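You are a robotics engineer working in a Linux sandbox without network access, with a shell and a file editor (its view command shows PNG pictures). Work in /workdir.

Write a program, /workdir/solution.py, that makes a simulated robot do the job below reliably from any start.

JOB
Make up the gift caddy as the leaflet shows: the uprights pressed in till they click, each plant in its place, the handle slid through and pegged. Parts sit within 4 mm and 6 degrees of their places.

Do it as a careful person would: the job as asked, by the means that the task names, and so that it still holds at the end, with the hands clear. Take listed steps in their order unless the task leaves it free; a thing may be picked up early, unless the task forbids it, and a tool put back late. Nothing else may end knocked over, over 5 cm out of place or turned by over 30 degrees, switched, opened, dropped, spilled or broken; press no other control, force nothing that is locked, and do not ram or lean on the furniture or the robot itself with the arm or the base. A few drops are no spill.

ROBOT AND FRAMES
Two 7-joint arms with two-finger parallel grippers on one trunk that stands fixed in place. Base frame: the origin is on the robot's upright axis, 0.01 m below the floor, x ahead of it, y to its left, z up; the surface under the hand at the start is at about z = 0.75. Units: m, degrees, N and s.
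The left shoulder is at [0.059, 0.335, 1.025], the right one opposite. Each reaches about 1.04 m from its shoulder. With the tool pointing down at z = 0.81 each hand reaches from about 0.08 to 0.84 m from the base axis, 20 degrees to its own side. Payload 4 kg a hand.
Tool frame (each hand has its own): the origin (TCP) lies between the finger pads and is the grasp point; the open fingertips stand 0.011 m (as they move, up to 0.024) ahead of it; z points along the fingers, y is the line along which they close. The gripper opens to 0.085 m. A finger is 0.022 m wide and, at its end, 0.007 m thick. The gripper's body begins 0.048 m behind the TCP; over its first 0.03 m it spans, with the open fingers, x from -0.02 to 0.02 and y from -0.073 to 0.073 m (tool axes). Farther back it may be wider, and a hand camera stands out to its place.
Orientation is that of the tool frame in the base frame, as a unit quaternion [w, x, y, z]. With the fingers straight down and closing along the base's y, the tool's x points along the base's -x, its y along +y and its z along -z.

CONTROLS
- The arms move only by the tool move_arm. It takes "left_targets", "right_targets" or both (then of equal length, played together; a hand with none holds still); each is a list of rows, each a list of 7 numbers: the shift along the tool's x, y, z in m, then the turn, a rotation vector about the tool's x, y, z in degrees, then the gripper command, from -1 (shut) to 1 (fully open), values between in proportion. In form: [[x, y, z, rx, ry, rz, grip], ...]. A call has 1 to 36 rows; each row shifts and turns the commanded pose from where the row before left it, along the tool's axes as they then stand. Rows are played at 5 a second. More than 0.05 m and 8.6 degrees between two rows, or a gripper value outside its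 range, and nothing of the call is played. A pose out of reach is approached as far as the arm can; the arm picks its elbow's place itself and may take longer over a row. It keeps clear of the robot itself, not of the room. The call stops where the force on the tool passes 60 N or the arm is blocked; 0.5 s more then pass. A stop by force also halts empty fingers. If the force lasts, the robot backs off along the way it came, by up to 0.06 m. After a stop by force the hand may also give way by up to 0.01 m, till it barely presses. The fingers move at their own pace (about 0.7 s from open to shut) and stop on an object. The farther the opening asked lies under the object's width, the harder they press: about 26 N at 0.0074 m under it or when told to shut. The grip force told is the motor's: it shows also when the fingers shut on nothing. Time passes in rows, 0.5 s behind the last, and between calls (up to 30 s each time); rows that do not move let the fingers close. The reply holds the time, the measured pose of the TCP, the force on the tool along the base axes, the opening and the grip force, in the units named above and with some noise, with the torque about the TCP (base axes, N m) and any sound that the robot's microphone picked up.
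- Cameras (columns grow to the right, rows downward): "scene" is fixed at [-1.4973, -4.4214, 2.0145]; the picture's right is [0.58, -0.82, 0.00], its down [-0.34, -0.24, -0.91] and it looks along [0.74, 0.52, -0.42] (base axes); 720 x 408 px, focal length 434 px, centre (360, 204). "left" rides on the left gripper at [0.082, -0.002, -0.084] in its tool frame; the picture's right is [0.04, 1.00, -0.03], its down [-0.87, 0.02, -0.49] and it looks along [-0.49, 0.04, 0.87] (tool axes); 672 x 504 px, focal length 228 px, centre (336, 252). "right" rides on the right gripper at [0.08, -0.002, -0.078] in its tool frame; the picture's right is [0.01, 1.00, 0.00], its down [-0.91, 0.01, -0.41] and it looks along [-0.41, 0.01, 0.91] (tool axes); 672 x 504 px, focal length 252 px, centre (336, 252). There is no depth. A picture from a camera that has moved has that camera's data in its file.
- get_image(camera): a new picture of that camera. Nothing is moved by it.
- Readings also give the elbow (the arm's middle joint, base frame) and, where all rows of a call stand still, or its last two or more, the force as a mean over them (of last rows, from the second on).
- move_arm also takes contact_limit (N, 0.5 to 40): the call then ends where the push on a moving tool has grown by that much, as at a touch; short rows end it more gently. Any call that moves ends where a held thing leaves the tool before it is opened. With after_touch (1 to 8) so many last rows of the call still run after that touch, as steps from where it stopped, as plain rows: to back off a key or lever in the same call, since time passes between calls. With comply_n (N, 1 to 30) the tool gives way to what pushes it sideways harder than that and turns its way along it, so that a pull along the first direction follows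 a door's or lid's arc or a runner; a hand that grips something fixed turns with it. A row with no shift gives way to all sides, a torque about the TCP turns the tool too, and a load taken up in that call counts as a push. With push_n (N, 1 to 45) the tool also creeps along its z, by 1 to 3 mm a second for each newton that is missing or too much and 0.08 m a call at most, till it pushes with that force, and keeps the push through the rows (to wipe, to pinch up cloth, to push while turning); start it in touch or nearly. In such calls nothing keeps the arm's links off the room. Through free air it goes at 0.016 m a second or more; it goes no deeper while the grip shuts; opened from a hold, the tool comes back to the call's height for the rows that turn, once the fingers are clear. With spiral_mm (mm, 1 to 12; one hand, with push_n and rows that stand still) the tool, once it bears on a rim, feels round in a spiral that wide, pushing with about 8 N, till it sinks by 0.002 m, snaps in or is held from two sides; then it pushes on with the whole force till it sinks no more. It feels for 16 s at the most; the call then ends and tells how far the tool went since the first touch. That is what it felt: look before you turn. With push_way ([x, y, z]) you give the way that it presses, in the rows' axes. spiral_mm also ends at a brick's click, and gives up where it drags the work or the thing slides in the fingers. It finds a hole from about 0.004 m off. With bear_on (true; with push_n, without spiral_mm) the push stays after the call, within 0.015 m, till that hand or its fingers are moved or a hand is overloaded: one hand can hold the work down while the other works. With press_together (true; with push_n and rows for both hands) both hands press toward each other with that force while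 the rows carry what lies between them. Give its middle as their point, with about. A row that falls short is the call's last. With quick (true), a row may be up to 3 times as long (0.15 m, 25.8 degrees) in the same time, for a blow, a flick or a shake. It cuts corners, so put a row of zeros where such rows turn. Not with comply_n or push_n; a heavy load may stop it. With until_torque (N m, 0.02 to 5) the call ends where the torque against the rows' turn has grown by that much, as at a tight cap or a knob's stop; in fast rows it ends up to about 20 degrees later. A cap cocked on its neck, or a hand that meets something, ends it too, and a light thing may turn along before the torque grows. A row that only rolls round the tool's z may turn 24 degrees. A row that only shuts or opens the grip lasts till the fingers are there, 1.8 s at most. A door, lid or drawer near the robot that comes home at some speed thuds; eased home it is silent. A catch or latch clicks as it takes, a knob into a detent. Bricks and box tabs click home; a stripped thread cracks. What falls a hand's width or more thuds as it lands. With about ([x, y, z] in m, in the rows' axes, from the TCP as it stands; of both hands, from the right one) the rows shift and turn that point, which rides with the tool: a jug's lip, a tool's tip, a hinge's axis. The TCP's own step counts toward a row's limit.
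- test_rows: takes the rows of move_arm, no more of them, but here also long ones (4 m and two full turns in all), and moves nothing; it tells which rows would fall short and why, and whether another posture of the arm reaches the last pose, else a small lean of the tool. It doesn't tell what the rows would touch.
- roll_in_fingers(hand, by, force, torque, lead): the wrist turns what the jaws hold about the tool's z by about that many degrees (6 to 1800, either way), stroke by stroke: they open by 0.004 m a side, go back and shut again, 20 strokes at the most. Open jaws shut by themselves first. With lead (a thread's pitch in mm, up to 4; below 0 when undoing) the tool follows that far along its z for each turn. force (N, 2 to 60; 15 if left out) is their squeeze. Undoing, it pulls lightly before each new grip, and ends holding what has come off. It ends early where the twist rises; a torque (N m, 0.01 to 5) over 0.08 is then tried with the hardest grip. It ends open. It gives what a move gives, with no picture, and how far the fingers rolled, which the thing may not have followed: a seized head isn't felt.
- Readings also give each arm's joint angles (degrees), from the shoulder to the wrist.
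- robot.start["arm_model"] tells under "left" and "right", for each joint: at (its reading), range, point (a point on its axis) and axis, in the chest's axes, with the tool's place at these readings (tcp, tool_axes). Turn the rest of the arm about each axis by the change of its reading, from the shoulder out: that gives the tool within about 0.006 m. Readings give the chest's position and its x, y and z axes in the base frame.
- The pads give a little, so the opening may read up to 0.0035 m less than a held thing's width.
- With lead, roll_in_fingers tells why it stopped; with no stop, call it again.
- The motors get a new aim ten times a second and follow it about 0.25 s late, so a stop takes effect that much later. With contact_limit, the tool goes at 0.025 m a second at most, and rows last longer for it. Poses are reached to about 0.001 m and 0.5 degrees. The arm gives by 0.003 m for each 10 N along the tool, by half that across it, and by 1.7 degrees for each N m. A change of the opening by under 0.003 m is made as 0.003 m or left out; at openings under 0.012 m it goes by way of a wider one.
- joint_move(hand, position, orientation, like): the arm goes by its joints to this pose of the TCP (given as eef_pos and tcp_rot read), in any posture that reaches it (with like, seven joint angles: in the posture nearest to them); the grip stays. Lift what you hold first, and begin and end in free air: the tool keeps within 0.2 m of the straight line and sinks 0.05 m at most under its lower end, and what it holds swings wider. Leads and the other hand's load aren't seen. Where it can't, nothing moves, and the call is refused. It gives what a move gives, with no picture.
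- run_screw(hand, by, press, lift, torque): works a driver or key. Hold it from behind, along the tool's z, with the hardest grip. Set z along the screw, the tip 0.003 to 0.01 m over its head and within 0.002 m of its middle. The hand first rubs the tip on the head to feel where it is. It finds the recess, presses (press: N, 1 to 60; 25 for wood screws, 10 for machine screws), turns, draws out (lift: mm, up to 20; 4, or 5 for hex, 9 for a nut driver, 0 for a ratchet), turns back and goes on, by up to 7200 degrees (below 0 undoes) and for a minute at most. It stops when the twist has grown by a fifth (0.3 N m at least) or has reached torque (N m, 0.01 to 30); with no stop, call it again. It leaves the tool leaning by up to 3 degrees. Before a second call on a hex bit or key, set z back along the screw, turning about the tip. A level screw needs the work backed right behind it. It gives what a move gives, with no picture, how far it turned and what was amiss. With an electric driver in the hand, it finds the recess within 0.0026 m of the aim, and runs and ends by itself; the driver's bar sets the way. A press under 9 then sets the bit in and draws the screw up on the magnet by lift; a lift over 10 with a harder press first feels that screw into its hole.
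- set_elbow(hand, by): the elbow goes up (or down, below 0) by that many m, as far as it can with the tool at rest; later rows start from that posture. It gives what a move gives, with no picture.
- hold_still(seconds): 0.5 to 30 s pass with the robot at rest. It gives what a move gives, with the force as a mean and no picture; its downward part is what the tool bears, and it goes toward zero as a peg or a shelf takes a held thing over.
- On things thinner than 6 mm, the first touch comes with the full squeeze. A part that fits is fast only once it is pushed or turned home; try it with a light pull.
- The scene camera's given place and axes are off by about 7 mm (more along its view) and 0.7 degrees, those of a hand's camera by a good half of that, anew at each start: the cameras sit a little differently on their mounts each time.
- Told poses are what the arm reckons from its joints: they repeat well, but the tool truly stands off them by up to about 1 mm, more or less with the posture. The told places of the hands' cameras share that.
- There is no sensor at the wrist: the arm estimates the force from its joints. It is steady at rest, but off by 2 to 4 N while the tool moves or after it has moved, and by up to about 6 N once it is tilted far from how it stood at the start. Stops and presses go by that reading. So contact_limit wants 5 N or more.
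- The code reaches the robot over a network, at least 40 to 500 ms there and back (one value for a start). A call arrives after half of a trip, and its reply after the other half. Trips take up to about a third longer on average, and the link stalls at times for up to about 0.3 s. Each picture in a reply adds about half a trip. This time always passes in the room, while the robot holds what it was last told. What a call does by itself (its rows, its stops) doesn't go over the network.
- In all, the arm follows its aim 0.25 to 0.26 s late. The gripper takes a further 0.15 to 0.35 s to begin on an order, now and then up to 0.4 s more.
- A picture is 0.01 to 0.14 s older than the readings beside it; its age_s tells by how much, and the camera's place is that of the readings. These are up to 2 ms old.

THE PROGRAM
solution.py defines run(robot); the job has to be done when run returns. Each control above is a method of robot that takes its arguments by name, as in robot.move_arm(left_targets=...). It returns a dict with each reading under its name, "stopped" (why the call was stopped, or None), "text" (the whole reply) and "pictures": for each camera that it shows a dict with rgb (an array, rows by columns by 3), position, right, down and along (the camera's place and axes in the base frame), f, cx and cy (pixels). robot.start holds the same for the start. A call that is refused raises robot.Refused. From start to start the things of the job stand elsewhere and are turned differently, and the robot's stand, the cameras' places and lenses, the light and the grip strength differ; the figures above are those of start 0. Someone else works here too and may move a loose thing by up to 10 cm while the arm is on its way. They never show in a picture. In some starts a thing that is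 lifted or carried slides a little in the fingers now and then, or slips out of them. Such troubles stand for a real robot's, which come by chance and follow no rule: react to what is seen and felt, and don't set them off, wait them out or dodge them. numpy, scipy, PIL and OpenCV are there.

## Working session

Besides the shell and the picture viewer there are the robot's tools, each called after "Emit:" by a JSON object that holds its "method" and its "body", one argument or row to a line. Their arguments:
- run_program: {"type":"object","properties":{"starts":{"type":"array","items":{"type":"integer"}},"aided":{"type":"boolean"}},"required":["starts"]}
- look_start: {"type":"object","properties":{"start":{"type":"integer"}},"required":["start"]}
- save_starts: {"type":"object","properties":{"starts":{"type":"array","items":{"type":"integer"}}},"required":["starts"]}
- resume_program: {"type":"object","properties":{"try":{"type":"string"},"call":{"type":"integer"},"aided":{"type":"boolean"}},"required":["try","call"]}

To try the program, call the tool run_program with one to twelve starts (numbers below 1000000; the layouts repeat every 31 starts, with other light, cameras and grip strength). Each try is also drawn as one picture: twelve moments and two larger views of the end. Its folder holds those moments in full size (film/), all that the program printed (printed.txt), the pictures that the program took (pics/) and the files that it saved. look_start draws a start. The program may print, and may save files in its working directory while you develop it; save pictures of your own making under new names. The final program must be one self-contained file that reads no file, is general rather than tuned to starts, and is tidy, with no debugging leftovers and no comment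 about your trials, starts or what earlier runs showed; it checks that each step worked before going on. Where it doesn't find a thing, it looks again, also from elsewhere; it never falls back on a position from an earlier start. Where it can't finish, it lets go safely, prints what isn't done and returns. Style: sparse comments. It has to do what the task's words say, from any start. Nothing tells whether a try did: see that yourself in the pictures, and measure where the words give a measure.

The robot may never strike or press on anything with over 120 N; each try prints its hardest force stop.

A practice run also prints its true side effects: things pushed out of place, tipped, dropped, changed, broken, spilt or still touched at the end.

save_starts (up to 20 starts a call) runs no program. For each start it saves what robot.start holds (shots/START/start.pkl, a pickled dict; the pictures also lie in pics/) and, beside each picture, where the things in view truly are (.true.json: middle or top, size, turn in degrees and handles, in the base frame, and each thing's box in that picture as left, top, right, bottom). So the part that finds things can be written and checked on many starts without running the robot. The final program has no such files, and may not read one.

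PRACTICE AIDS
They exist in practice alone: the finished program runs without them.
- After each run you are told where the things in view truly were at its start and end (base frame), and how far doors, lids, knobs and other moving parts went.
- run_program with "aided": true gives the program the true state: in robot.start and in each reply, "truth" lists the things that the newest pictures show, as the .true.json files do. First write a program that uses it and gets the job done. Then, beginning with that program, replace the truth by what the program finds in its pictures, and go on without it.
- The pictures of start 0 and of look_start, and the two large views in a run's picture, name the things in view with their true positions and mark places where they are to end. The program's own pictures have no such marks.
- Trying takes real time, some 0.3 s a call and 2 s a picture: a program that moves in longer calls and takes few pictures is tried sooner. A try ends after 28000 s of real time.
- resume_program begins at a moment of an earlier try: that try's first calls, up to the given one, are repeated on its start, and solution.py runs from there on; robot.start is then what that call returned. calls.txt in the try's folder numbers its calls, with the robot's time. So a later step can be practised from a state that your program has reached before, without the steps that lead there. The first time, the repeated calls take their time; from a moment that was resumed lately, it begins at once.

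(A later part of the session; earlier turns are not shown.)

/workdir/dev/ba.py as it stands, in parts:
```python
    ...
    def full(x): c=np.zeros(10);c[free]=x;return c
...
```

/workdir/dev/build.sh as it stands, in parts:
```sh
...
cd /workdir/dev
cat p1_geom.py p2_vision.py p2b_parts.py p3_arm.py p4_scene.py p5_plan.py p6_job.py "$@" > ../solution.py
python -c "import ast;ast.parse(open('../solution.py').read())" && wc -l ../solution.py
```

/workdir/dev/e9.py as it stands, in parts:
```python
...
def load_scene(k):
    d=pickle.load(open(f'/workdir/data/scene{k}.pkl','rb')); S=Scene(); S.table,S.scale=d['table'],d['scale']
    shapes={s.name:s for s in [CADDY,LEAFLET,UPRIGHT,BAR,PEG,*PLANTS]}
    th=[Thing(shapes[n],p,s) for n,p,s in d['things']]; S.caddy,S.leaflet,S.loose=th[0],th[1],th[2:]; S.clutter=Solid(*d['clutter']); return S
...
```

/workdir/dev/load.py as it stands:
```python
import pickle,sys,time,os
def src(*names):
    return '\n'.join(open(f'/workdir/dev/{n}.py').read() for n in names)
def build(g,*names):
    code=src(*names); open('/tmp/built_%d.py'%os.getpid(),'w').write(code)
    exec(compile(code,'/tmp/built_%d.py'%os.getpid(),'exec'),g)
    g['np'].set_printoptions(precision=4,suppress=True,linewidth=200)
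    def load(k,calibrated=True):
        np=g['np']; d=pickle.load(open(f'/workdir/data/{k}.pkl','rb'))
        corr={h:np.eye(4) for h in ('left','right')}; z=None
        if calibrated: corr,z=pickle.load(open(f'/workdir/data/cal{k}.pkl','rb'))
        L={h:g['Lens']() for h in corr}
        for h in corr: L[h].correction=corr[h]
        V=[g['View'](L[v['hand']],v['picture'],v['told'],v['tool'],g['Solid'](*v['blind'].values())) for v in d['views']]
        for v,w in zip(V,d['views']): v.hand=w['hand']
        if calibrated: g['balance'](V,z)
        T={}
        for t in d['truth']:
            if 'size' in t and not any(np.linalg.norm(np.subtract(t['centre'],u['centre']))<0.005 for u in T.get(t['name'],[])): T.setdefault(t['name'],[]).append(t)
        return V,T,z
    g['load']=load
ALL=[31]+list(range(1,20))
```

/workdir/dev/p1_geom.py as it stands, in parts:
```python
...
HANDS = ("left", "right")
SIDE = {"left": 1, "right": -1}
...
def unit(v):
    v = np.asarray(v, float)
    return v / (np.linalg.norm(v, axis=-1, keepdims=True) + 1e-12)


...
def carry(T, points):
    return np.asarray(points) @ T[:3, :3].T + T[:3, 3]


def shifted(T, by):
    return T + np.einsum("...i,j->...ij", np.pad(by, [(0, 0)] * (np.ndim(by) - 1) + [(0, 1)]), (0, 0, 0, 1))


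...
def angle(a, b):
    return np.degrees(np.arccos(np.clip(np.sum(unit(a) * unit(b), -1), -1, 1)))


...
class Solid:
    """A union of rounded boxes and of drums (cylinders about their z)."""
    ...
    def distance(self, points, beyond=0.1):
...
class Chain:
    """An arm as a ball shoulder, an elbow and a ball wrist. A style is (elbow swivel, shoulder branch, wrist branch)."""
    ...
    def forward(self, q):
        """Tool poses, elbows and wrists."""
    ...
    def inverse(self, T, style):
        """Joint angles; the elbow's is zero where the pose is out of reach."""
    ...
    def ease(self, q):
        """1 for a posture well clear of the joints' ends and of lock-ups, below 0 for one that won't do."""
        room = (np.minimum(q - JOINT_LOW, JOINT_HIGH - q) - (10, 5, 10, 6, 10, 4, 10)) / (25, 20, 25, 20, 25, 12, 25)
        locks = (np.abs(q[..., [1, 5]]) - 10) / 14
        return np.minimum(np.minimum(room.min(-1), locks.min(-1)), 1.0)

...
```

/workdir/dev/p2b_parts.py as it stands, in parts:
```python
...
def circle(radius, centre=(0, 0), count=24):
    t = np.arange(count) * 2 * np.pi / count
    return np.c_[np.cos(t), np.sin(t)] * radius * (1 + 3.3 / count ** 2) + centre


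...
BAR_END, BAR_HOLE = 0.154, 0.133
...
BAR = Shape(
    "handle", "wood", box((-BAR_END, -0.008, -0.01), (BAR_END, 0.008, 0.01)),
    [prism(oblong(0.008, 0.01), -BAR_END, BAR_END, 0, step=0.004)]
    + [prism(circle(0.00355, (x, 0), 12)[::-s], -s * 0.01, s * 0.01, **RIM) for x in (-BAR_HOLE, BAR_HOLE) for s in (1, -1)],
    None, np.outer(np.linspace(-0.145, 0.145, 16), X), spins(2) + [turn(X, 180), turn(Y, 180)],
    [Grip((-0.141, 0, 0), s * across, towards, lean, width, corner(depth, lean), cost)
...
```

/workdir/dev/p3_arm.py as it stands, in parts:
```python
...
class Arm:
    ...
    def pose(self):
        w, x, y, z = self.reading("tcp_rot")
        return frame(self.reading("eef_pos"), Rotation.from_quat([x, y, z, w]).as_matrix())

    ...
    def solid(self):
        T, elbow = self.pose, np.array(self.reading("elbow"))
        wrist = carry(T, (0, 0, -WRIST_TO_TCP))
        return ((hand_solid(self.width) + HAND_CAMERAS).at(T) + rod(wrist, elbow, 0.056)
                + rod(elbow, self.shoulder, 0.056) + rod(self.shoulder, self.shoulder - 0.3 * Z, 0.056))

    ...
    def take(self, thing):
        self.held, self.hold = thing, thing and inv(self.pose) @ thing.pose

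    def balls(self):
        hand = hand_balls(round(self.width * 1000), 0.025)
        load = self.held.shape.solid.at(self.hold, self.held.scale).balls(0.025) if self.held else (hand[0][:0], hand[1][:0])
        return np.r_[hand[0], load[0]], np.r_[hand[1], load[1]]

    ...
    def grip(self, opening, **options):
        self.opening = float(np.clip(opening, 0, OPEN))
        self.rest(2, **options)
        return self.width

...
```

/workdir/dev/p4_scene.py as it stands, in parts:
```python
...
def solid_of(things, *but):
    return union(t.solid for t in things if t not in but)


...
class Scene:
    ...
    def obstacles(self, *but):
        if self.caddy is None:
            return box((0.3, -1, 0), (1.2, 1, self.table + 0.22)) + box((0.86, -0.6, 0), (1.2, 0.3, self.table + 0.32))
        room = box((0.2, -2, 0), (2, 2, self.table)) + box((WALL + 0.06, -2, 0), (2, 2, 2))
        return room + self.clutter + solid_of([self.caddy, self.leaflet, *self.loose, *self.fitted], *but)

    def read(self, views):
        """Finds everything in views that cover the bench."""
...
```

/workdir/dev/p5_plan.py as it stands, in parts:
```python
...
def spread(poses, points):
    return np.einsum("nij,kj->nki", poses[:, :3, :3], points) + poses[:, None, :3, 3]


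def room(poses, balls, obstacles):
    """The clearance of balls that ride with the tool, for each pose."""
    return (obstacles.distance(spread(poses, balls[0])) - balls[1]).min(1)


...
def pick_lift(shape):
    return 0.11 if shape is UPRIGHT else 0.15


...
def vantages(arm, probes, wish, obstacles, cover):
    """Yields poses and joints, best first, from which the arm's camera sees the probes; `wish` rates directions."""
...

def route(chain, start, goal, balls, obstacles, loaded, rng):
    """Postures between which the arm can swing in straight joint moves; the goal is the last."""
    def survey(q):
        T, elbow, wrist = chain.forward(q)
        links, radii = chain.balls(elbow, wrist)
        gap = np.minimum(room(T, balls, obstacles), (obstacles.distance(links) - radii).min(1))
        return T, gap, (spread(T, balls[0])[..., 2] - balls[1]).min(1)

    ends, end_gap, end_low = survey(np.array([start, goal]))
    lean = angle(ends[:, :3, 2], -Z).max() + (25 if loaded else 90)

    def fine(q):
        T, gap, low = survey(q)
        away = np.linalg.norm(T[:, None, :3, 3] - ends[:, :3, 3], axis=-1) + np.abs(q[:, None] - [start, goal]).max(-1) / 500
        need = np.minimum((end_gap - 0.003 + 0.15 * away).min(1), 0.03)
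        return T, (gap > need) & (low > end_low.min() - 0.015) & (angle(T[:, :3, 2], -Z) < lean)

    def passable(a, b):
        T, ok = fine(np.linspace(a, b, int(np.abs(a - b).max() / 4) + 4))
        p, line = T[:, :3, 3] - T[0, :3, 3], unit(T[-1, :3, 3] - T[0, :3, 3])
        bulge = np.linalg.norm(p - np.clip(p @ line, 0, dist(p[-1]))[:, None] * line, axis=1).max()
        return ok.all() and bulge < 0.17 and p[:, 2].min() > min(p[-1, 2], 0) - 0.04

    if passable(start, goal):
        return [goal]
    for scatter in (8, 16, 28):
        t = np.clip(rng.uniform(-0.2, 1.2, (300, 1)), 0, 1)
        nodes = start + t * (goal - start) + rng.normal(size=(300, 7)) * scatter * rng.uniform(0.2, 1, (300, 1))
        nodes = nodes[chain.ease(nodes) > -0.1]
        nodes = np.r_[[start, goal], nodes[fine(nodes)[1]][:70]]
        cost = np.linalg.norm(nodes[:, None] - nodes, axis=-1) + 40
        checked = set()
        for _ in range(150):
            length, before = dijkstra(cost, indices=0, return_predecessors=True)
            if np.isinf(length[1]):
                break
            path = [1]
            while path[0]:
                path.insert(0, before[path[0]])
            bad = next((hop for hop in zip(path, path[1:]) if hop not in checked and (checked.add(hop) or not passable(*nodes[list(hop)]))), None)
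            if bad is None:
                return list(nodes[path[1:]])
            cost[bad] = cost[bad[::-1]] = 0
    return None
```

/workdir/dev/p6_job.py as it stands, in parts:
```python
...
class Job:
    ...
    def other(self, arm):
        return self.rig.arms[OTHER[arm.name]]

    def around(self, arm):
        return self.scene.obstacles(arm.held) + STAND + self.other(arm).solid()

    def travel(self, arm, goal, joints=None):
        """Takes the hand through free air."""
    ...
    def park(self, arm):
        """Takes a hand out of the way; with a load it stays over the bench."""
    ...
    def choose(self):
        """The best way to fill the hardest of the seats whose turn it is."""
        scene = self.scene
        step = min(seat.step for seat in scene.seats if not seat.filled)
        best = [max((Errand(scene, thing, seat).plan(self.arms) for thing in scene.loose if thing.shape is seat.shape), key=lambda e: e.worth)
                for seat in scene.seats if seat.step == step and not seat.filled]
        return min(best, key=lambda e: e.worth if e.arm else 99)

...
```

Emit:
{"method": "run_program", "body": {
  "starts": [1,8,5,9],
  "aided": true
}}

```text
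start 1: the program ran to its end; ended at 766 s after 360 calls; force stops 0; side effects: none; picture: runs/022_start1/film.png
truly, at the start (base frame, m): plant caddy middle [0.61, -0.206, 0.753], turned -93.0 degrees; mini heather middle [0.44, 0.011, 0.802], turned -22.0 degrees; mini cyclamen middle [0.604, -0.006, 0.792], turned 125.0 degrees; mini heather middle [0.698, 0.142, 0.8], turned -165.0 degrees; mini heather middle [0.807, 0.125, 0.8], turned -145.0 degrees; mini cyclamen middle [0.498, 0.122, 0.792], turned 52.0 degrees; mini heather middle [0.748, -0.032, 0.802], turned -16.0 degrees; handle peg middle [0.491, -0.299, 0.755], turned -123.0 degrees; handle peg middle [0.6, -0.457, 0.755], turned -27.0 degrees; handle bar middle [0.44, -0.33, 0.744], turned -97.0 degrees; handle upright middle [0.524, -0.45, 0.83], turned -108.0 degrees; handle upright middle [0.506, -0.512, 0.83], turned 74.0 degrees; parts holder middle [0.504, -0.522, 0.747], turned -106.0 degrees
truly, at the end (base frame, m): plant caddy middle [0.61, -0.206, 0.753], turned -93.0 degrees; mini heather middle [0.522, 0.057, 0.762], turned -43.0 degrees; mini cyclamen middle [0.604, -0.006, 0.792], turned 140.0 degrees; mini heather middle [0.743, 0.029, 0.762], turned -121.0 degrees; mini heather middle [0.81, 0.078, 0.8], turned -132.0 degrees; mini cyclamen middle [0.484, 0.124, 0.792], turned 48.0 degrees; mini heather middle [0.741, -0.034, 0.802], turned -19.0 degrees; handle peg middle [0.491, -0.299, 0.755], turned -123.0 degrees; handle peg middle [0.6, -0.457, 0.755], turned -27.0 degrees; handle bar middle [0.44, -0.33, 0.744], turned -97.0 degrees; handle upright middle [0.524, -0.45, 0.83], turned -108.0 degrees; handle upright middle [0.506, -0.512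, 0.83], turned 74.0 degrees; leaflet middle [0.926, -0.201, 0.858], turned -89.0 degrees
truly, parts that move: card punnet right front ear turns from 90 (shut) to 0 (open) degrees: 0 at the start, 0 to 0 on the way, 0 at the end; card punnet right inner wall turns from 90 (shut) to 0 (open) degrees: -0 at the start, -0 to -0 on the way, -0 at the end; card punnet right wall top turns from 90 (shut) to 0 (open) degrees: -0 at the start, -0 to -0 on the way, -0 at the end
ok

start 8: the program ran to its end; ended at 1100 s after 419 calls; force stops 0; side effects: none; picture: runs/022_start8/film.png
truly, at the start (base frame, m): plant caddy middle [0.568, -0.139, 0.75], turned -83.0 degrees; mini heather middle [0.631, 0.057, 0.8], turned -45.0 degrees; mini cyclamen middle [0.527, 0.342, 0.789], turned 71.0 degrees; mini heather middle [0.559, 0.045, 0.797], turned 40.0 degrees; mini heather middle [0.748, 0.23, 0.797], turned -6.0 degrees; mini cyclamen middle [0.584, 0.203, 0.789], turned -59.0 degrees; mini heather middle [0.437, 0.266, 0.8], turned 21.0 degrees; handle peg middle [0.68, -0.322, 0.752], turned 147.0 degrees; handle peg middle [0.709, -0.239, 0.752], turned 132.0 degrees; handle bar middle [0.436, -0.118, 0.74], turned -85.0 degrees; handle upright middle [0.545, -0.396, 0.829], turned 83.0 degrees; handle upright middle [0.536, -0.461, 0.829], turned 83.0 degrees; parts holder middle [0.535, -0.471, 0.743], turned -97.0 degrees; leaflet middle [0.917, -0.163, 0.871], turned -72.0 degrees
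truly, at the end (base frame, m): plant caddy middle [0.568, -0.139, 0.75], turned -83.0 degrees; mini heather middle [0.631, 0.055, 0.8], turned -46.0 degrees; mini cyclamen middle [0.517, 0.326, 0.789], turned 73.0 degrees; mini heather middle [0.561, 0.047, 0.797], turned 39.0 degrees; mini heather middle [0.753, 0.236, 0.797], turned 0.0 degrees; mini cyclamen middle [0.583, 0.205, 0.789], turned -59.0 degrees; mini heather middle [0.436, 0.261, 0.8], turned 22.0 degrees; handle peg middle [0.709, -0.239, 0.752], turned 132.0 degrees; handle bar middle [0.436, -0.118, 0.74], turned -85.0 degrees; handle upright middle [0.545, -0.396, 0.829], turned 83.0 degrees; handle upright middle [0.536, -0.461, 0.829], turned 83.0 degrees
truly, parts that move: card punnet right front ear turns from 90 (shut) to 0 (open) degrees: 0 at the start, 0 to 0 on the way, 0 at the end; card punnet right inner wall turns from 90 (shut) to 0 (open) degrees: -0 at the start, -0 to -0 on the way, -0 at the end; card punnet right outer wall turns from 90 (shut) to 0 (open) degrees: 0 at the start, 0 to 0 on the way, 0 at the end
ok

start 5: the program ran to its end; ended at 949 s after 422 calls; force stops 0; side effects: none; picture: runs/022_start5/film.png
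truly, at the start (base frame, m): plant caddy middle [0.532, -0.196, 0.753], turned 86.0 degrees; mini heather middle [0.666, 0.136, 0.806], turned 52.0 degrees; mini cyclamen middle [0.497, 0.081, 0.795], turned -98.0 degrees; mini heather middle [0.553, 0.019, 0.803], turned 137.0 degrees; mini heather middle [0.683, 0.216, 0.803], turned 109.0 degrees; mini cyclamen middle [0.395, 0.076, 0.795], turned 10.0 degrees; mini heather middle [0.492, 0.192, 0.806], turned 60.0 degrees; handle peg middle [0.407, -0.66, 0.755], turned 146.0 degrees; handle peg middle [0.455, -0.613, 0.755], turned -52.0 degrees; handle bar middle [0.401, -0.133, 0.743], turned 75.0 degrees; handle upright middle [0.62, -0.406, 0.837], turned 53.0 degrees; handle upright middle [0.578, -0.461, 0.837], turned 53.0 degrees; parts holder middle [0.572, -0.469, 0.746], turned -127.0 degrees
truly, at the end (base frame, m): plant caddy middle [0.532, -0.196, 0.753], turned 86.0 degrees; mini heather middle [0.666, 0.137, 0.806], turned 51.0 degrees; mini cyclamen middle [0.5, 0.08, 0.795], turned -96.0 degrees; mini heather middle [0.554, 0.02, 0.803], turned 138.0 degrees; mini heather middle [0.684, 0.217, 0.803], turned 107.0 degrees; mini cyclamen middle [0.393, 0.076, 0.795], turned 12.0 degrees; mini heather middle [0.494, 0.194, 0.806], turned 60.0 degrees; handle peg middle [0.407, -0.66, 0.755], turned 146.0 degrees; handle peg middle [0.455, -0.613, 0.755], turned -52.0 degrees; handle bar middle [0.401, -0.133, 0.743], turned 75.0 degrees; handle upright middle [0.62, -0.406, 0.837], turned 53.0 degrees; handle upright middle [0.578, -0.461, 0.837], turned 53.0 degrees; corner cap middle [0.338, -1.077, 0.85], turned -96.0 degrees
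ok

start 9: the program ran to its end; ended at 838 s after 377 calls; force stops 0; side effects: none; picture: runs/022_start9/film.png
truly, at the start (base frame, m): plant caddy middle [0.655, -0.126, 0.753], turned 94.0 degrees; mini heather middle [0.686, 0.151, 0.805], turned 75.0 degrees; mini cyclamen middle [0.494, 0.12, 0.794], turned 71.0 degrees; mini heather middle [0.598, 0.111, 0.802], turned 154.0 degrees; mini heather middle [0.633, 0.321, 0.802], turned 177.0 degrees; mini cyclamen middle [0.69, 0.057, 0.794], turned -81.0 degrees; mini heather middle [0.719, 0.262, 0.805], turned 178.0 degrees; handle peg middle [0.53, -0.53, 0.754], turned 10.0 degrees; handle peg middle [0.607, -0.373, 0.754], turned -66.0 degrees; handle bar middle [0.49, -0.135, 0.742], turned -86.0 degrees; handle upright middle [0.713, -0.327, 0.835], turned 89.0 degrees; handle upright middle [0.711, -0.396, 0.835], turned 89.0 degrees
truly, at the end (base frame, m): plant caddy middle [0.655, -0.126, 0.753], turned 94.0 degrees; mini heather middle [0.698, 0.147, 0.805], turned 79.0 degrees; mini cyclamen middle [0.497, 0.117, 0.794], turned 71.0 degrees; mini heather middle [0.607, 0.106, 0.802], turned 115.0 degrees; mini heather middle [0.631, 0.322, 0.802], turned 174.0 degrees; mini cyclamen middle [0.69, 0.058, 0.794], turned -82.0 degrees; mini heather middle [0.704, 0.283, 0.805], turned -134.0 degrees; handle peg middle [0.53, -0.53, 0.754], turned 10.0 degrees; handle peg middle [0.607, -0.373, 0.754], turned -66.0 degrees; handle bar middle [0.49, -0.135, 0.742], turned -86.0 degrees; handle upright middle [0.713, -0.327, 0.835], turned 89.0 degrees; handle upright middle [0.711, -0.396, 0.835], turned 89.0 degrees; leaflet middle [0.995, -0.191, 0.854],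 turned -91.0 degrees
truly, parts that move: card punnet right front ear turns from 90 (shut) to 0 (open) degrees: 0 at the start, 0 to 0 on the way, 0 at the end; card punnet right inner wall turns from 90 (shut) to 0 (open) degrees: -0 at the start, -0 to -0 on the way, -0 at the end
ok
```

```bash
cd /workdir/runs; for k in 1 8 5 9; do grep " T " 022_start$k/log.txt | cut -d' ' -f4- | sed "s/heather//;s/cyclamen//;s/^/$k /"; done | sort -k2,3 -s | cut -c1-130
```

```text
1 bed purple  12 [51.5 51.5 51.5 51.5 51.5 51.5 51.5] F 7.6 tilt 0 1 slip -1 turn -22 -20 
1 bed purple  36 [51.5 51.5 51.5 51.5 51.5 51.5 51.5] F 5.7 tilt 0 0 slip -1 turn -18 -19 
8 bed purple  -12 [49.2 49.2 49.2 49.2 49.2 49.2 49.2] F 5.6 tilt 1 0 slip -1 turn -45 -45 
8 bed purple  36 [47.7 47.7 47.7 47.7 47.7 47.7 47.7] F 9.9 tilt 0 1 slip 8.527e-14 turn 21 23 
8 bed purple  -36 [48.9 48.9 48.9 48.9 48.9 48.9 48.9] F 4.6 tilt 0 0 slip 8.527e-14 turn -46 -46 
5 bed purple  12 [55.1 55.1 54.7 54.7 55.1 54.7 54.7] F 6.5 tilt 0 1 slip 1 turn 60 60 
5 bed purple  36 [55.8 55.8 55.8 55.8 55.8 55.8 55.8] F 4.8 tilt 0 0 slip 8.527e-14 turn 52 52 
5 bed purple  -12 [49.6 49.6 49.6 49.6 49.6 49.6 49.6] F 7.3 tilt 0 0 slip 8.527e-14 turn 61 60 
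5 bed purple  0 [56.4 56.4 56.4 56.4 56.4 56.4 56.4] F 5.4 tilt 0 0 slip 8.527e-14 turn 51 51 
9 bed purple  -24 [55.0 55.0 55.0 55.0 55.0 55.0 55.0] F 3 tilt 0 0 slip 8.527e-14 turn 75 75 
9 bed purple  36 [52.5 52.5 52.5 52.5 52.5 52.5 52.5] F 5.6 tilt 0 0 slip 1 turn -150 -150 
9 bed purple  0 [49.6 49.6 49.6 49.6 49.6 49.6 49.6] F 4.1 tilt 2 2 slip -1 turn 79 79 
1 bed red  12 [53.6 53.6 53.6 53.6 53.6 53.6 53.6] F 6.7 tilt 0 0 slip 1 turn 125 125 
1 bed red  -12 [53.6 53.6 53.6 53.6 53.6 53.6 53.6] F 5.9 tilt 0 1 slip 1 turn 47 46 
1 bed red  0 [47.1 47.1 47.1 47.1 47.1 47.1 47.1] F 7.4 tilt 1 1 slip 1 turn 137 140 
8 bed red  -24 [51.9 51.9 51.9 51.9 51.9 51.9 51.9] F 7.7 tilt 1 1 slip 1 turn 71 71 
8 bed red  24 [51.9 52.5 52.5 52.5 52.5 52.5 52.5] F 7.7 tilt 0 0 slip 8.527e-14 turn -59 -58 
8 bed red  36 [55.2 55.2 55.2 55.2 55.2 55.2 55.2] F 6.5 tilt 0 0 slip -1 turn 73 73 
5 bed red  12 [58.5 58.5 58.5 58.5 58.5 58.5 58.5] F 5.8 tilt 0 0 slip 1 turn -98 -97 
5 bed red  36 [55.8 55.8 55.8 54.7 55.1 55.1 55.1] F 8.3 tilt 0 1 slip 8.527e-14 turn 10 11 
9 bed red  -36 [50.6 50.6 50.6 50.6 50.6 50.6 50.6] F 6.8 tilt 0 0 slip 2 turn 72 71 
1 bed white  -36 [52.4 52.4 52.4 52.4 52.4 52.4 52.4] F 3.5 tilt 0 1 slip 1 turn -145 -145 
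1 bed white  24 [46.0 46.0 46.0 46.0 46.0 45.3 45.3] F 6.2 tilt 0 4 slip 3 turn -167 -176 
8 bed white  -36 [51.6 51.6 51.6 51.6 51.6 51.6 51.6] F 5.3 tilt 0 0 slip -1 turn -1 -1 
8 bed white  -36 [52.5 52.5 52.5 52.5 52.5 52.5 52.5] F 4.3 tilt 0 1 slip 1 turn 41 41 
5 bed white  0 [56.8 56.8 56.8 56.8 56.8 56.8 56.8] F 4.7 tilt 0 0 slip 8.527e-14 turn 139 139 
5 bed white  -24 [56.1 56.1 56.1 56.1 56.1 56.1 56.1] F 4.3 tilt 0 0 slip -1 turn 108 107 
9 bed white  12 [47.4 47.4 47.4 47.4 47.4 42.9 42.9] F 4.6 tilt 0 7 slip 28 turn 154 158 LOST
9 bed white  36 [50.6 50.6 50.6 50.6 50.6 50.6 50.6] F 5.8 tilt 0 0 slip 8.527e-14 turn 172 172 
9 bed white  -24 [50.9 50.9 50.9 50.9 50.9 50.9 50.9] F 8.3 tilt 1 2 slip 1 turn 116 114 
1 bedshut purple  -36 [48.8 48.8 48.8 48.8 48.8 48.8 48.8] F 3.6 tilt 0 0 slip 8.527e-14 turn -18 -18 
8 bedshut purple  36 [52.8 52.8 52.8 52.8 52.8 52.8 52.8] F 9.4 tilt 0 0 slip 8.527e-14 turn 21 21 
8 bedshut purple  24 [48.0 48.0 48.0 48.0 48.0 48.0 48.0] F 6.3 tilt 0 0 slip -1 turn -45 -46 
8 bedshut purple  0 [46.8 46.5 46.5 46.5 46.5 46.5 46.5] F 7.1 tilt 4 4 slip 8.527e-14 turn 23 21 
5 bedshut purple  24 [51.3 51.3 51.3 51.3 51.3 51.3 51.3] F 6 tilt 1 1 slip 8.527e-14 turn 60 61 
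5 bedshut purple  24 [56.1 56.1 56.1 56.1 56.1 56.1 56.1] F 4.4 tilt 0 0 slip -1 turn 51 51 
9 bedshut purple  24 [54.7 54.7 54.7 54.7 53.1 53.1 22.1] F 5.3 tilt 1 0 slip 30 turn 178 -152 LOST
9 bedshut purple  12 [54.4 54.4 54.4 54.4 54.4 54.4 54.4] F 5.2 tilt 0 0 slip 8.527e-14 turn 79 79 
1 bedshut red  12 [44.4 44.9 44.9 44.9 44.9 44.9 44.9] F 10.4 tilt 0 1 slip 1 turn 51 47 
1 bedshut red  -36 [46.0 46.0 46.0 46.0 46.0 46.0 45.3] F 7.4 tilt 2 4 slip 1 turn 126 134 
8 bedshut red  -12 [47.7 47.7 47.7 47.7 47.7 47.7 47.7] F 6.3 tilt 0 0 slip -1 turn -59 -59 
8 bedshut red  0 [51.9 52.5 52.5 52.5 52.5 52.5 52.5] F 9.4 tilt 1 1 slip 1 turn 73 73 
8 bedshut red  24 [50.1 50.1 50.1 50.1 49.5 49.5 49.5] F 8.7 tilt 1 1 slip 1 turn -58 -59 
5 bedshut red  12 [56.1 56.1 56.1 56.1 56.1 56.1 56.1] F 7.3 tilt 1 1 slip 2 turn -98 -98 
5 bedshut red  -12 [50.3 50.3 50.3 50.3 50.3 50.3 50.3] F 7.4 tilt 0 0 slip 8.527e-14 turn 10 10 
5 bedshut red  36 [53.0 53.0 53.0 53.0 53.0 53.0 53.0] F 14.7 tilt 0 0 slip 8.527e-14 turn -98 -98 
5 bedshut red  12 [56.1 56.1 56.1 56.1 56.1 56.1 56.1] F 9.8 tilt 1 1 slip 1 turn 12 12 
9 bedshut red  24 [51.2 51.2 51.2 51.2 51.2 51.2 51.2] F 8.8 tilt 0 0 slip -1 turn 71 71 
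9 bedshut red  -24 [49.9 49.9 49.9 49.9 49.9 49.9 49.9] F 6.7 tilt 0 1 slip 2 turn -81 -82 
1 bedshut white  12 [46.0 46.0 46.0 46.0 46.0 46.0 46.0] F 4.9 tilt 0 0 slip 1 turn -165 -167 
1 bedshut white  -24 [52.4 52.4 52.4 52.4 52.4 52.4 52.4] F 7.6 tilt 0 0 slip 2 turn -132 -132 
1 bedshut white  24 [53.6 53.6 53.6 53.6 53.6 0.0 0.0] F 4.5 tilt 0 83 slip 68 turn 152 -121 LOST
8 bedshut white  -24 [47.1 47.1 47.1 47.1 47.1 47.1 47.1] F 5.8 tilt 0 0 slip 8.527e-14 turn 0 -1 
8 bedshut white  24 [54.0 54.0 54.0 54.0 54.0 54.0 54.0] F 9.6 tilt 0 0 slip 8.527e-14 turn 41 41 
5 bedshut white  0 [49.0 49.0 49.0 49.0 49.0 49.0 49.0] F 4.1 tilt 0 0 slip 8.527e-14 turn 138 139 
5 bedshut white  -24 [56.4 56.4 56.4 56.4 56.4 56.4 56.4] F 6 tilt 0 0 slip 8.527e-14 turn 108 108 
9 bedshut white  24 [49.3 49.3 49.3 49.3 49.3 49.3 48.3] F 5.3 tilt 0 2 slip 2 turn 177 172 
9 bedshut white  -24 [56.0 56.0 56.0 56.0 32.6 32.6 32.6] F 5.2 tilt 0 1 slip 30 turn 159 116 LOST
9 bedshut white  24 [50.9 50.9 50.9 50.9 50.9 50.9 50.9] F 5.2 tilt 0 1 slip 8.527e-14 turn 175 174 
1 shut purple  -24 [46.5 46.5 46.5 46.5 46.5] F 0 tilt 4 4 slip 8.527e-14 turn -16 -18 
1 shut purple  -36 [46.5 46.5 46.5 46.5 32.9] F 0 tilt 0 83 slip 70 turn -20 -43 LOST
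8 shut purple  -24 [47.1 47.1 47.1 47.1 47.1] F 0 tilt 0 0 slip -1 turn -45 -45 
8 shut purple  24 [49.2 49.2 49.2 49.2 49.2] F 0 tilt 0 0 slip -1 turn 23 23 
5 shut purple  -36 [55.1 55.1 55.1 55.1 54.7] F 0 tilt 0 0 slip 8.527e-14 turn 60 60 
5 shut purple  36 [55.8 55.8 55.8 55.8 55.8] F 0 tilt 0 0 slip -1 turn 51 51 
9 shut purple  -36 [55.7 55.7 55.7 55.7 55.7] F 0 tilt 0 0 slip 8.527e-14 turn 178 178 
9 shut purple  12 [49.6 49.6 48.0 48.0 48.0] F 0 tilt 2 6 slip 2 turn 75 79 
9 shut purple  -24 [49.3 41.6 19.8 19.8 19.8] F 0 tilt 3 11 slip 28 turn -150 -135 LOST
1 shut red  -24 [50.8 48.1 46.0 46.0 46.0] F 0 tilt 1 14 slip 27 turn 52 54 
1 shut red  0 [48.3 48.3 48.3 48.3 48.3] F 0 tilt 2 2 slip 8.527e-14 turn 125 126 
1 shut red  0 [53.6 53.6 53.1 52.4 52.4] F 0 tilt 0 3 slip 8.527e-14 turn 47 48 
8 shut red  12 [51.6 51.6 51.3 45.6 45.6] F 0 tilt 1 9 slip 5 turn 71 66 
8 shut red  -24 [48.9 48.9 48.9 48.9 48.9] F 0 tilt 0 0 slip 8.527e-14 turn -58 -58 
5 shut red  24 [56.1 56.1 56.1 56.1 56.1] F 0 tilt 0 0 slip 1 turn -97 -98 
5 shut red  -24 [54.7 54.1 54.1 54.4 54.4] F 0 tilt 1 2 slip 2 turn 11 12 
9 shut red  12 [52.5 52.5 52.5 52.5 52.5] F 0 tilt 0 0 slip 8.527e-14 turn 71 71 
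9 shut red  12 [50.6 50.6 50.6 50.6 50.6] F 0 tilt 0 0 slip 8.527e-14 turn 71 71 
1 shut white  -24 [53.1 53.1 53.1 52.9 0.0] F 0 tilt 0 1 slip 30 turn -145 -135 LOST
1 shut white  -24 [52.9 52.9 52.9 52.9 39.1] F 0 tilt 0 15 slip 26 turn -174 153 LOST
8 shut white  -24 [50.1 50.1 49.5 49.5 49.5] F 0 tilt 1 1 slip 1 turn -6 0 
8 shut white  36 [54.0 54.0 54.0 54.0 54.0] F 0 tilt 0 1 slip 2 turn 40 40 
8 shut white  -24 [50.1 50.1 49.5 49.5 49.5] F 0 tilt 0 1 slip 8.527e-14 turn 41 39 
5 shut white  -12 [45.6 45.6 45.6 45.9 45.9] F 0 tilt 1 1 slip -1 turn 137 137 
5 shut white  24 [50.7 50.7 50.7 50.7 50.7] F 0 tilt 1 1 slip -1 turn 109 108 
5 shut white  0 [56.4 56.4 56.4 56.4 56.4] F 0 tilt 0 0 slip 8.527e-14 turn 139 139 
5 shut white  24 [52.7 52.7 52.7 52.7 52.7] F 0 tilt 0 1 slip 1 turn 107 107 
9 shut white  -36 [50.9 50.9 50.9 50.9 50.9] F 0 tilt 1 1 slip 1 turn 161 159 
9 shut white  -12 [55.7 55.7 54.4 54.4 54.4] F 0 tilt 0 1 slip 8.527e-14 turn 172 176 
```

```bash
cd /workdir
cat dev/t_plan.py dev/par.sh; python -c "
import pickle;d=pickle.load(open('shots/1/start.pkl','rb')) if __import__('os').path.exists('shots/1/start.pkl') else None
print(d and list(d))"; ls shots data | head -70 | tr '\n' ' '
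```

```text
from load import *
build(globals(),'p1_geom','p2_vision','p2b_parts','p3_arm','p4_scene','p5_plan','draw')
cv2.setNumThreads(1)
class A:
    def __init__(s,n): s.name=n; s.chain=Chain(SIDE[n],np.array([.059,.333*SIDE[n],1.025]))
arms=[A(n) for n in HANDS]; rng=np.random.default_rng(0)
def parkq(a):
    q,w=a.chain.styles(frame((0.28,0.72*SIDE[a.name],1.10),tool_down(240*SIDE[a.name]))[None,None]); return q[0,w[0].argmax()]
for k in ([int(a) for a in sys.argv[1:]] or ALL):
    S=load_scene(k); t0=time.time(); out=[str(k)]; Q={a:parkq(a) for a in arms}; tr=0
    while not all(s.filled for s in S.seats):
        step=min(s.step for s in S.seats if not s.filled); best=[]
        for seat in [s for s in S.seats if s.step==step and not s.filled]:
            P=[p for a in arms for th in S.loose if th.shape is seat.shape for p in plans(a,S,th,S.place(seat))]
            best.append((max(P,key=lambda p:p.worth) if P else None,seat))
        p,seat=min(best,key=lambda b:b[0].worth if b[0] else -9)
        if p is None:
            out.append('NONE:'+seat.shape.name[:3]); S.loose.remove(next(t for t in S.loose if t.shape is seat.shape)); seat.filled=True; continue
        a=p.arm; ob=S.obstacles()+STAND; t1=time.time()
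        r1=route(a.chain,Q[a],p.pick_joints,hand_balls(85,.025),ob,False,rng)
        held=p.thing.shape.solid.at(inv(p.grip.pose(S.scale)),S.scale).balls(.025); hb=hand_balls(round(p.grip.width*1000),.025)
        r2=route(a.chain,p.pick_joints,p.put_joints,[np.concatenate(x) for x in zip(held,hb)],S.obstacles(p.thing)+STAND,True,rng); tr+=time.time()-t1
        Q[a]=p.put_joints if seat.shape is not BAR else parkq(a); S.loose.remove(p.thing); seat.filled=True
        out.append('%s%s%+d/%.1f/%s%s'%(seat.shape.name[0]+('w' if p.grip.width==.056 else ''),a.name[0].upper(),p.grip.lean,p.worth+10*(p.short>.004),len(r1) if r1 else 'X',len(r2) if r2 else 'X'))
    print(*out,'%.0fs %.0f'%(time.time()-t0,tr),flush=True)
#!/bin/bash
export OMP_NUM_THREADS=1 OPENBLAS_NUM_THREADS=1
cd /workdir/dev; python $1 31 1 2 3 4 5 6 7 8 9 > /tmp/a.txt 2>&1 & python $1 10 11 12 13 14 15 16 17 18 19 > /tmp/b.txt 2>&1; wait; cat /tmp/a.txt /tmp/b.txt
['stopped', 'text', 'time_s', 'left_eef_pos', 'left_tcp_rot', 'left_contact_force', 'left_wrist_torque', 'left_grip_width', 'left_grip_force', 'left_joint angles', 'left_elbow', 'right_eef_pos', 'right_tcp_rot', 'right_contact_force', 'right_wrist_torque', 'right_grip_width', 'right_grip_force', 'right_joint angles', 'right_elbow', 'chest position', 'chest axes', 'pictures', 'arm_model']
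data: 0.pkl 1.pkl 10.pkl 11.pkl 12.pkl 13.pkl 14.pkl 15.pkl 16.pkl 17.pkl 18.pkl 19.pkl 2.pkl 3.pkl 31.pkl 4.pkl 5.pkl 6.pkl 7.pkl 8.pkl 9.pkl cal0.pkl cal1.pkl cal10.pkl cal11.pkl cal12.pkl cal13.pkl cal14.pkl cal15.pkl cal16.pkl cal17.pkl cal18.pkl cal19.pkl cal2.pkl cal2_1.pkl cal2_10.pkl cal2_11.pkl cal2_12.pkl cal2_13.pkl cal2_14.pkl cal2_15.pkl cal2_16.pkl cal2_17.pkl cal2_18.pkl cal2_19.pkl cal2_2.pkl cal2_3.pkl cal2_31.pkl cal2_4.pkl cal2_5.pkl cal2_6.pkl cal2_7.pkl cal2_8.pkl cal2_9.pkl cal3.pkl cal31.pkl cal4.pkl cal5.pkl cal6.pkl cal7.pkl cal8.pkl cal9.pkl scene1.pkl scene10.pkl scene11.pkl scene12.pkl scene13.pkl scene14.pkl scene15.pkl 
```

```bash
cd /workdir/dev; cat > fake.py <<'E'
class FakeRobot:
    class Refused(Exception): pass
    def __init__(s,k=1):
        s.start=pickle.load(open('/workdir/shots/1/start.pkl','rb')); s.chains={h:Chain(SIDE[h],np.array([.059,.333*SIDE[h],1.025])) for h in HANDS}; s.hops=0
    def state(s,h,q):
        T,e,_=s.chains[h].forward(q); x,y,z,w=Rotation.from_matrix(T[:3,:3]).as_quat()
        return {'stopped':None,h+'_eef_pos':T[:3,3],h+'_tcp_rot':[w,x,y,z],h+'_joint angles':q,h+'_elbow':e}
    def joint_move(s,hand,position,orientation,like): s.hops+=1; return s.state(hand,like)
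E
cat > t_route.py <<'E'
from load import *
build(globals(),'p1_geom','p2_vision','p2b_parts','p3_arm','p4_scene','p5_plan','p6_job','draw','fake')
cv2.setNumThreads(1)
for k in ([int(a) for a in sys.argv[1:]] or ALL):
    R=FakeRobot(); J=Job(R); S=J.scene=load_scene(k); out=[str(k)]; t0=time.time()
    def go(a,goal,q,tag):
        t=time.time(); n=R.hops
        try: J.travel(a,goal,q); r=str(R.hops-n)
        except Trouble: r='X'; J.rig.reply.update(R.state(a.name,q))
        out[-1]+=r+('(%.0f)'%(time.time()-t) if time.time()-t>2 else '')
    while not all(s.filled for s in S.seats):
        e=J.choose(); th=e.thing; out.append(th.shape.name[0])
        if not e.arm: out[-1]+='NONE'; S.loose.remove(th); e.seat.filled=True; continue
        a=e.arm; v=J.other(a); J.park(v); th.pose=th.pose@e.pick_turn; g=e.grip.pose(th.scale); out[-1]+=a.name[0].upper()
        go(a,shifted(th.pose@g,pick_lift(th.shape)*Z),e.pick_joints,'p'); th.pose=shifted(th.pose,pick_lift(th.shape)*Z); a.take(th); J.rig.reply[a.name+'_grip_width']=e.grip.width
        go(a,a.chain.forward(e.joints)[0],e.joints,'c')
        P=carry(th.pose,np.c_[circle(0.02,count=4),np.full(4,0.01)]) if th.shape is not BAR else carry(th.pose,np.c_[np.full(4,BAR_END),circle(0.01,count=4)])
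        ax=a.pose[:3,1]; cover=a.solid()+solid_of([S.caddy,*S.loose,*S.fitted],th)
        vs=list(itertools.islice(vantages(v,P,lambda d:3*np.abs(d@ax)-3,J.around(v),cover),1))
        if vs: go(v,*vs[0],'v')
        else: out[-1]+='-'
        a.take(None); J.rig.reply[a.name+'_grip_width']=.085; S.loose.remove(th); e.seat.filled=True
    print(*out,'%.0fs'%(time.time()-t0),flush=True)
E
export OMP_NUM_THREADS=1 OPENBLAS_NUM_THREADS=1; (timeout 500 python t_route.py 5 9 2 & timeout 500 python t_route.py 8 1 6; wait) 2>&1 | tail -20
```

```text
    ~~~~~~~~~~~^^^^^^^^^^^^^^^^^^^^^^^^^^^^
  File "/tmp/built_4300.py", line 1276, in travel
    must(why, f"the {arm.name} hand didn't get through")
    ~~~~^^^^^^^^^^^^^^^^^^^^^^^^^^^^^^^^^^^^^^^^^^^^^^^^
  File "/tmp/built_4300.py", line 1240, in must
    raise Trouble(f"{what}: {why}")
Trouble: the right hand didn't get through: no free way
Traceback (most recent call last):
  File "/workdir/dev/t_route.py", line 14, in <module>
    a=e.arm; v=J.other(a); J.park(v); th.pose=th.pose@e.pick_turn; g=e.grip.pose(th.scale); out[-1]+=a.name[0].upper()
                           ~~~~~~^^^
  File "/tmp/built_4299.py", line 1285, in park
    self.travel(arm, poses[k], q[k, style])
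    ~~~~~~~~~~~^^^^^^^^^^^^^^^^^^^^^^^^^^^^
  File "/tmp/built_4299.py", line 1276, in travel
    must(why, f"the {arm.name} hand didn't get through")
    ~~~~^^^^^^^^^^^^^^^^^^^^^^^^^^^^^^^^^^^^^^^^^^^^^^^^
  File "/tmp/built_4299.py", line 1240, in must
    raise Trouble(f"{what}: {why}")
Trouble: the left hand didn't get through: no free way
```

```bash
cd /workdir/dev; python - <<'E'
s=open('p5_plan.py').read()
i=s.index("def route(")
s=s[:i]+'''def route(chain, start, goal, balls, obstacles, loaded, rng):
    """Postures between which the arm can swing in straight joint moves; the goal is the last."""
    def survey(q):
        T, elbow, wrist = chain.forward(q)
        links, radii = chain.balls(elbow, wrist)
        points = spread(T, balls[0])
        gaps = obstacles.distance(np.concatenate([points, links], 1)) - np.r_[balls[1], radii]
        return T, gaps.min(1), (points[..., 2] - balls[1]).min(1)

    both = np.array([start, goal])
    ends, end_gap, end_low = survey(both)
    lean = angle(ends[:, :3, 2], -Z).max() + (25 if loaded else 120)

    def fine(q):
        T, gap, low = survey(q)
        away = np.linalg.norm(T[:, None, :3, 3] - ends[:, :3, 3], axis=-1) + np.abs(q[:, None] - both).max(-1) / 1000
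        need = np.minimum((end_gap - 0.003 + 0.1 * away).min(1), 0.025)
        return (gap > need) & (low > min(end_low.min() - 0.015, 0.96)) & (angle(T[:, :3, 2], -Z) < lean)

    def direct(a, b):
        """Whether joint_move takes the straight way between postures."""
        p = chain.forward(a[..., None, :] + np.linspace(0, 1, 9)[:, None] * (b - a)[..., None, :])[0][..., :3, 3]
        p = p - p[..., :1, :]
        line = unit(p[..., -1:, :])
        along = np.clip((p * line).sum(-1), 0, np.linalg.norm(p[..., -1:, :], axis=-1))
        bulge = np.linalg.norm(p - along[..., None] * line, axis=-1).max(-1)
        return (bulge < 0.16) & (p[..., 2].min(-1) > np.minimum(p[..., -1, 2], 0) - 0.035)

    def passable(a, b):
        return fine(np.linspace(a, b, int(np.abs(a - b).max() / 4) + 4)).all()

    def drawn_back(T, q, count):
        """Postures like q with the hand raised and drawn back."""
        by = rng.uniform(0, 0.3, (count, 1)) * (Z - T[:3, 2] * rng.uniform(0, 1, (count, 1)) + rng.normal(0, 0.15, (count, 3)))
        options = chain.inverse(shifted(T, by)[:, None], chain.STYLES)
        return options[np.arange(count), np.abs(options - q).max(2).argmin(1)]

    if direct(start, goal) and passable(start, goal):
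        return [goal]
    nodes, free, blocked = both, set(), {(0, 1)}
    for scatter in (4, 10, 20, 30):
        near, far = (np.r_[[q] * 20, drawn_back(T, q, 180)] for T, q in zip(ends, both))
        t = np.clip(rng.uniform(-0.25, 1.25, (200, 1)) + rng.normal(0, scatter / 120, (200, 7)), 0, 1)
        fresh = rng.permutation(near + t * (far - near) + rng.normal(size=(200, 7)) * scatter * rng.uniform(0, 1, (200, 1)))
        fresh = fresh[chain.ease(fresh) > -0.1]
        nodes = np.r_[nodes, fresh[fine(fresh)][:45]]
        cost = (np.linalg.norm(nodes[:, None] - nodes, axis=-1) + 30) * direct(*np.broadcast_arrays(nodes[:, None], nodes))
        for hop in blocked:
            cost[hop] = cost[hop[::-1]] = 0
        for _ in range(150):
            length, before = dijkstra(cost, indices=0, return_predecessors=True)
            if np.isinf(length[1]):
                break
            path = [1]
            while path[0]:
                path.insert(0, before[path[0]])
            for hop in zip(path, path[1:]):
                if hop not in free and not passable(*nodes[list(hop)]):
                    blocked.add(hop)
                    cost[hop] = cost[hop[::-1]] = 0
                    cost[list(hop)] *= 1.03
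                    break
                free.add(hop)
            else:
                return list(nodes[path[1:]])
    return None
'''
open('p5_plan.py','w').write(s)
E
sed -i 's/v=J.other(a); J.park(v);/v=J.other(a); t=time.time(); n=R.hops; J.park(v); out[-1]+=str(R.hops-n)+("(%.0f)"%(time.time()-t))*(time.time()-t>2);/' t_route.py
export OMP_NUM_THREADS=1 OPENBLAS_NUM_THREADS=1; (timeout 500 python t_route.py 5 9 2 & timeout 500 python t_route.py 8 1 6; wait) 2>&1 | grep -v "^ " | tail -20
```

```text
8 u1R112 u3R113 w2R132 r2R123 p3R122(6) w1L221 r1L121 p1L13X(20) h2R232 p2R123(3) p3(3)R122 53s
Traceback (most recent call last):
Trouble: the right hand didn't get through: no free way
1 u1R112 u2R113 w3R123(10) p5R223 r4R124(7) w2L221 p2R224 r3R123 h2L231 p1R222 p2R222 44s
Traceback (most recent call last):
Trouble: the left hand didn't get through: no free way
```

```bash
cd /workdir/dev; python - <<'E'
s=open('t_route.py').read()
s=s.replace("cv2.setNumThreads(1)\n","""cv2.setNumThreads(1)
_r=route; import os; os.makedirs('/tmp/q',exist_ok=True)
def route(chain,start,goal,balls,ob,loaded,rng):
    t=time.time(); r=_r(chain,start,goal,balls,ob,loaded,rng)
    if r is None or time.time()-t>2: pickle.dump((chain.side,start,goal,balls,list(vars(ob).values()),loaded),open('/tmp/q/%d_%d.pkl'%(k,abs(start.sum()+goal.sum())*100),'wb'))
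    return r or [goal]
""")
open('t_route.py','w').write(s)
E
cat > t_q.py <<'E'
from load import *
import glob
build(globals(),'p1_geom','p2_vision','p2b_parts','p3_arm','p4_scene','p5_plan')
for f in sorted(glob.glob('/tmp/q/*.pkl')):
    side,a,b,balls,ob,loaded=pickle.load(open(f,'rb')); ch=Chain(side,np.array([.059,.333*side,1.025])); ob=Solid(*ob)
    T,e,w=ch.forward(np.array([a,b])); l,r=ch.balls(e,w)
    t=time.time(); R=route(ch,a,b,balls,ob,loaded,np.random.default_rng(1))
    if 'v' in sys.argv: print(f[7:],side,loaded,a.round(),b.round(),'\n   ',T[:,:3,3].round(2).ravel(),angle(T[:,:3,2],-Z).round(),'gap',room(T,balls,ob).round(3),(ob.distance(l)-r).min(1).round(3),end=' ')
    print(R and len(R),'%.1f'%(time.time()-t),end='\n' if 'v' in sys.argv else ' | ')
E
export OMP_NUM_THREADS=1 OPENBLAS_NUM_THREADS=1; (timeout 500 python t_route.py 5 9 2 & timeout 500 python t_route.py 8 1 6; wait) 2>&1 | grep -v "^ " | tail -20; python t_q.py v
```

```text
8 u1R112 u3R113 w2R132 r2R123 p3R121(5) w1L221 r1L121 p1L131(5) h2R232 p2R122(3) p3R122 32s
5 u1R113 u3R112 p3R123 w3R122 r3R131(5) w1L321 r2R322(2) p1L231(5) h1(5)L232 p1R221(5) p1(5)R113 49s
1 u1R112 u2R113 w3R121(6) p6R223 r3R133 w2L221 p2R324 r4R124 h2L231 p1R222 p2R222 32s
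9 u1R111(7) u1(5)R113 p3R121(5) w3R223 r3R124 w2L221 r1L221 p1L232 h3L232 p1R221 p2R112 40s
6 u1R112 u2R113 r3R122 w2R112 p2R121(3) w1L321 r1L221 p2R223 h2R221(2) p1(3)R212 p2R122 32s
2 u1R122 u3R112 p3R112 r3R112 w2R112 p2R221(5) r1(3)R222 w3R122 h1L221 p2R222 p2R122 28s
1_20856.pkl 1 False [-33.  22.  43.  74. -15.  89.  14.] [ 62.  73. -10.  68. -69. -79. -33.] 
    [ 0.28  0.72  1.1   0.6  -0.22  0.88] [ 0. 85.] gap [0.044 0.034] [0.044 0.044] 5 0.7
2_32654.pkl 1 False [ 73.  77. -10.  43.  81.  83. -96.] [ -33.   22.   43.   74.  -15.   89. -106.] 
    [ 0.5  -0.26  0.85  0.28  0.72  1.1 ] [69.  0.] gap [0.036 0.044] [0.041 0.044] None 3.2
2_47654.pkl 1 False [-33.  22.  43.  74. -15.  89.  44.] [ 73.  77. -10.  43.  81.  83. -96.] 
    [ 0.28  0.72  1.1   0.5  -0.26  0.85] [ 0. 69.] gap [0.044 0.036] [0.044 0.041] None 2.6
5_10809.pkl 1 False [ 68.  52. -13.  99. -76. -87. -77.] [ -92.   24.  -52.   74.   19.   90. -137.] 
    [ 0.49 -0.13  0.99  0.28  0.72  1.1 ] [85.  0.] gap [0.034 0.044] [0.044 0.044] None 4.0
5_1490.pkl 1 False [ -52.   19.   12.   74.   -4.   88. -116.] [ 68.  52. -13.  99. -76. -87. -77.] 
    [ 0.28  0.72  1.1   0.49 -0.13  0.99] [ 0. 85.] gap [0.044 0.039] [0.044 0.044] 4 2.3
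5_43718.pkl 1 False [-22.  28.  66.  74. -26.  93. -97.] [ 74.  53. -13.  88.  80.  84. -46.] 
    [ 0.28  0.72  1.1   0.42 -0.13  0.93] [ 0. 69.] gap [0.044 0.035] [0.044 0.041] 2 0.8
5_82809.pkl -1 False [ 63.  68. -11.  84.  78. 102. 130.] [-33.  22.  43.  74. -15.  89. 134.] 
    [ 0.49 -0.02  0.88  0.28 -0.72  1.1 ] [85.  0.] gap [0.035 0.044] [0.044 0.044] None 3.9
5_9203.pkl 1 False [ -33.   22.   43.   74.  -15.   89. -106.] [ 66.  64. -11.  92. -53. -78. -63.] 
    [ 0.28  0.72  1.1   0.5  -0.25  0.9 ] [ 0. 85.] gap [0.044 0.04 ] [0.044 0.044] 4 0.5
6_35130.pkl 1 False [ -33.   22.   43.   74.  -15.   89. -106.] [  78.   80.    5.   55.   63.  102. -107.] 
    [ 0.28  0.72  1.1   0.45 -0.08  0.85] [ 0. 85.] gap [0.044 0.037] [0.044 0.044] None 2.1
6_39283.pkl 1 False [  78.   80.    5.   55.   63.  102. -107.] [-22.  28.  66.  74. -26.  93. -97.] 
    [ 0.45 -0.08  0.85  0.28  0.72  1.1 ] [85.  0.] gap [0.037 0.044] [0.044 0.044] None 1.9
6_41149.pkl 1 False [-33.  22.  43.  74. -15.  89. 134.] [  57.   67.  -11.   43. -114.  -75.  129.] 
    [ 0.28  0.72  1.1   0.63 -0.17  0.9 ] [ 0. 53.] gap [0.044 0.034] [0.044 0.044] None 2.2
8_49068.pkl -1 False [-33.  22.  43.  74. -15.  89. -16.] [ 66.  59. -12. 104.  71. 100. -63.] 
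    [ 0.28 -0.72  1.1   0.42 -0.1   0.92] [ 0. 85.] gap [0.044 0.033] [0.044 0.036] None 3.8
8_55655.pkl 1 False [-33.  22.  43.  74. -15.  89.  44.] [ 68.  73. -10.  62.  92.  94. -48.] 
    [ 0.28  0.72  1.1   0.54 -0.15  0.9 ] [ 0. 85.] gap [0.044 0.042] [0.044 0.044] 3 3.9
8_72537.pkl 1 False [-33.  22.  43.  74. -15.  89.  44.] [ 64.  50. -13. 108. 107.  88.  95.] 
    [ 0.28  0.72  1.1   0.49 -0.08  0.98] [ 0. 85.] gap [0.044 0.032] [0.044 0.044] 2 0.3
9_25145.pkl 1 False [ -92.   24.  -52.   74.   19.   90. -137.] [ 61.  76. -10.  55.  98.  89. -42.] 
    [ 0.28  0.72  1.1   0.62 -0.14  0.9 ] [ 0. 85.] gap [0.044 0.044] [0.044 0.044] None 3.9
9_41700.pkl 1 False [ 62.  73.   5.  50.  54.  97. -40.] [-22.  28.  66.  74. -26.  93. -97.] 
    [ 0.55 -0.01  0.87  0.28  0.72  1.1 ] [69.  0.] gap [0.044 0.044] [0.044 0.044] None 3.5
9_61547.pkl 1 False [-33.  22.  43.  74. -15.  89. 134.] [ 62.  73.   5.  50.  54.  97. -40.] 
    [ 0.28  0.72  1.1   0.55 -0.01  0.87] [ 0. 69.] gap [0.044 0.044] [0.044 0.044] None 4.4
```

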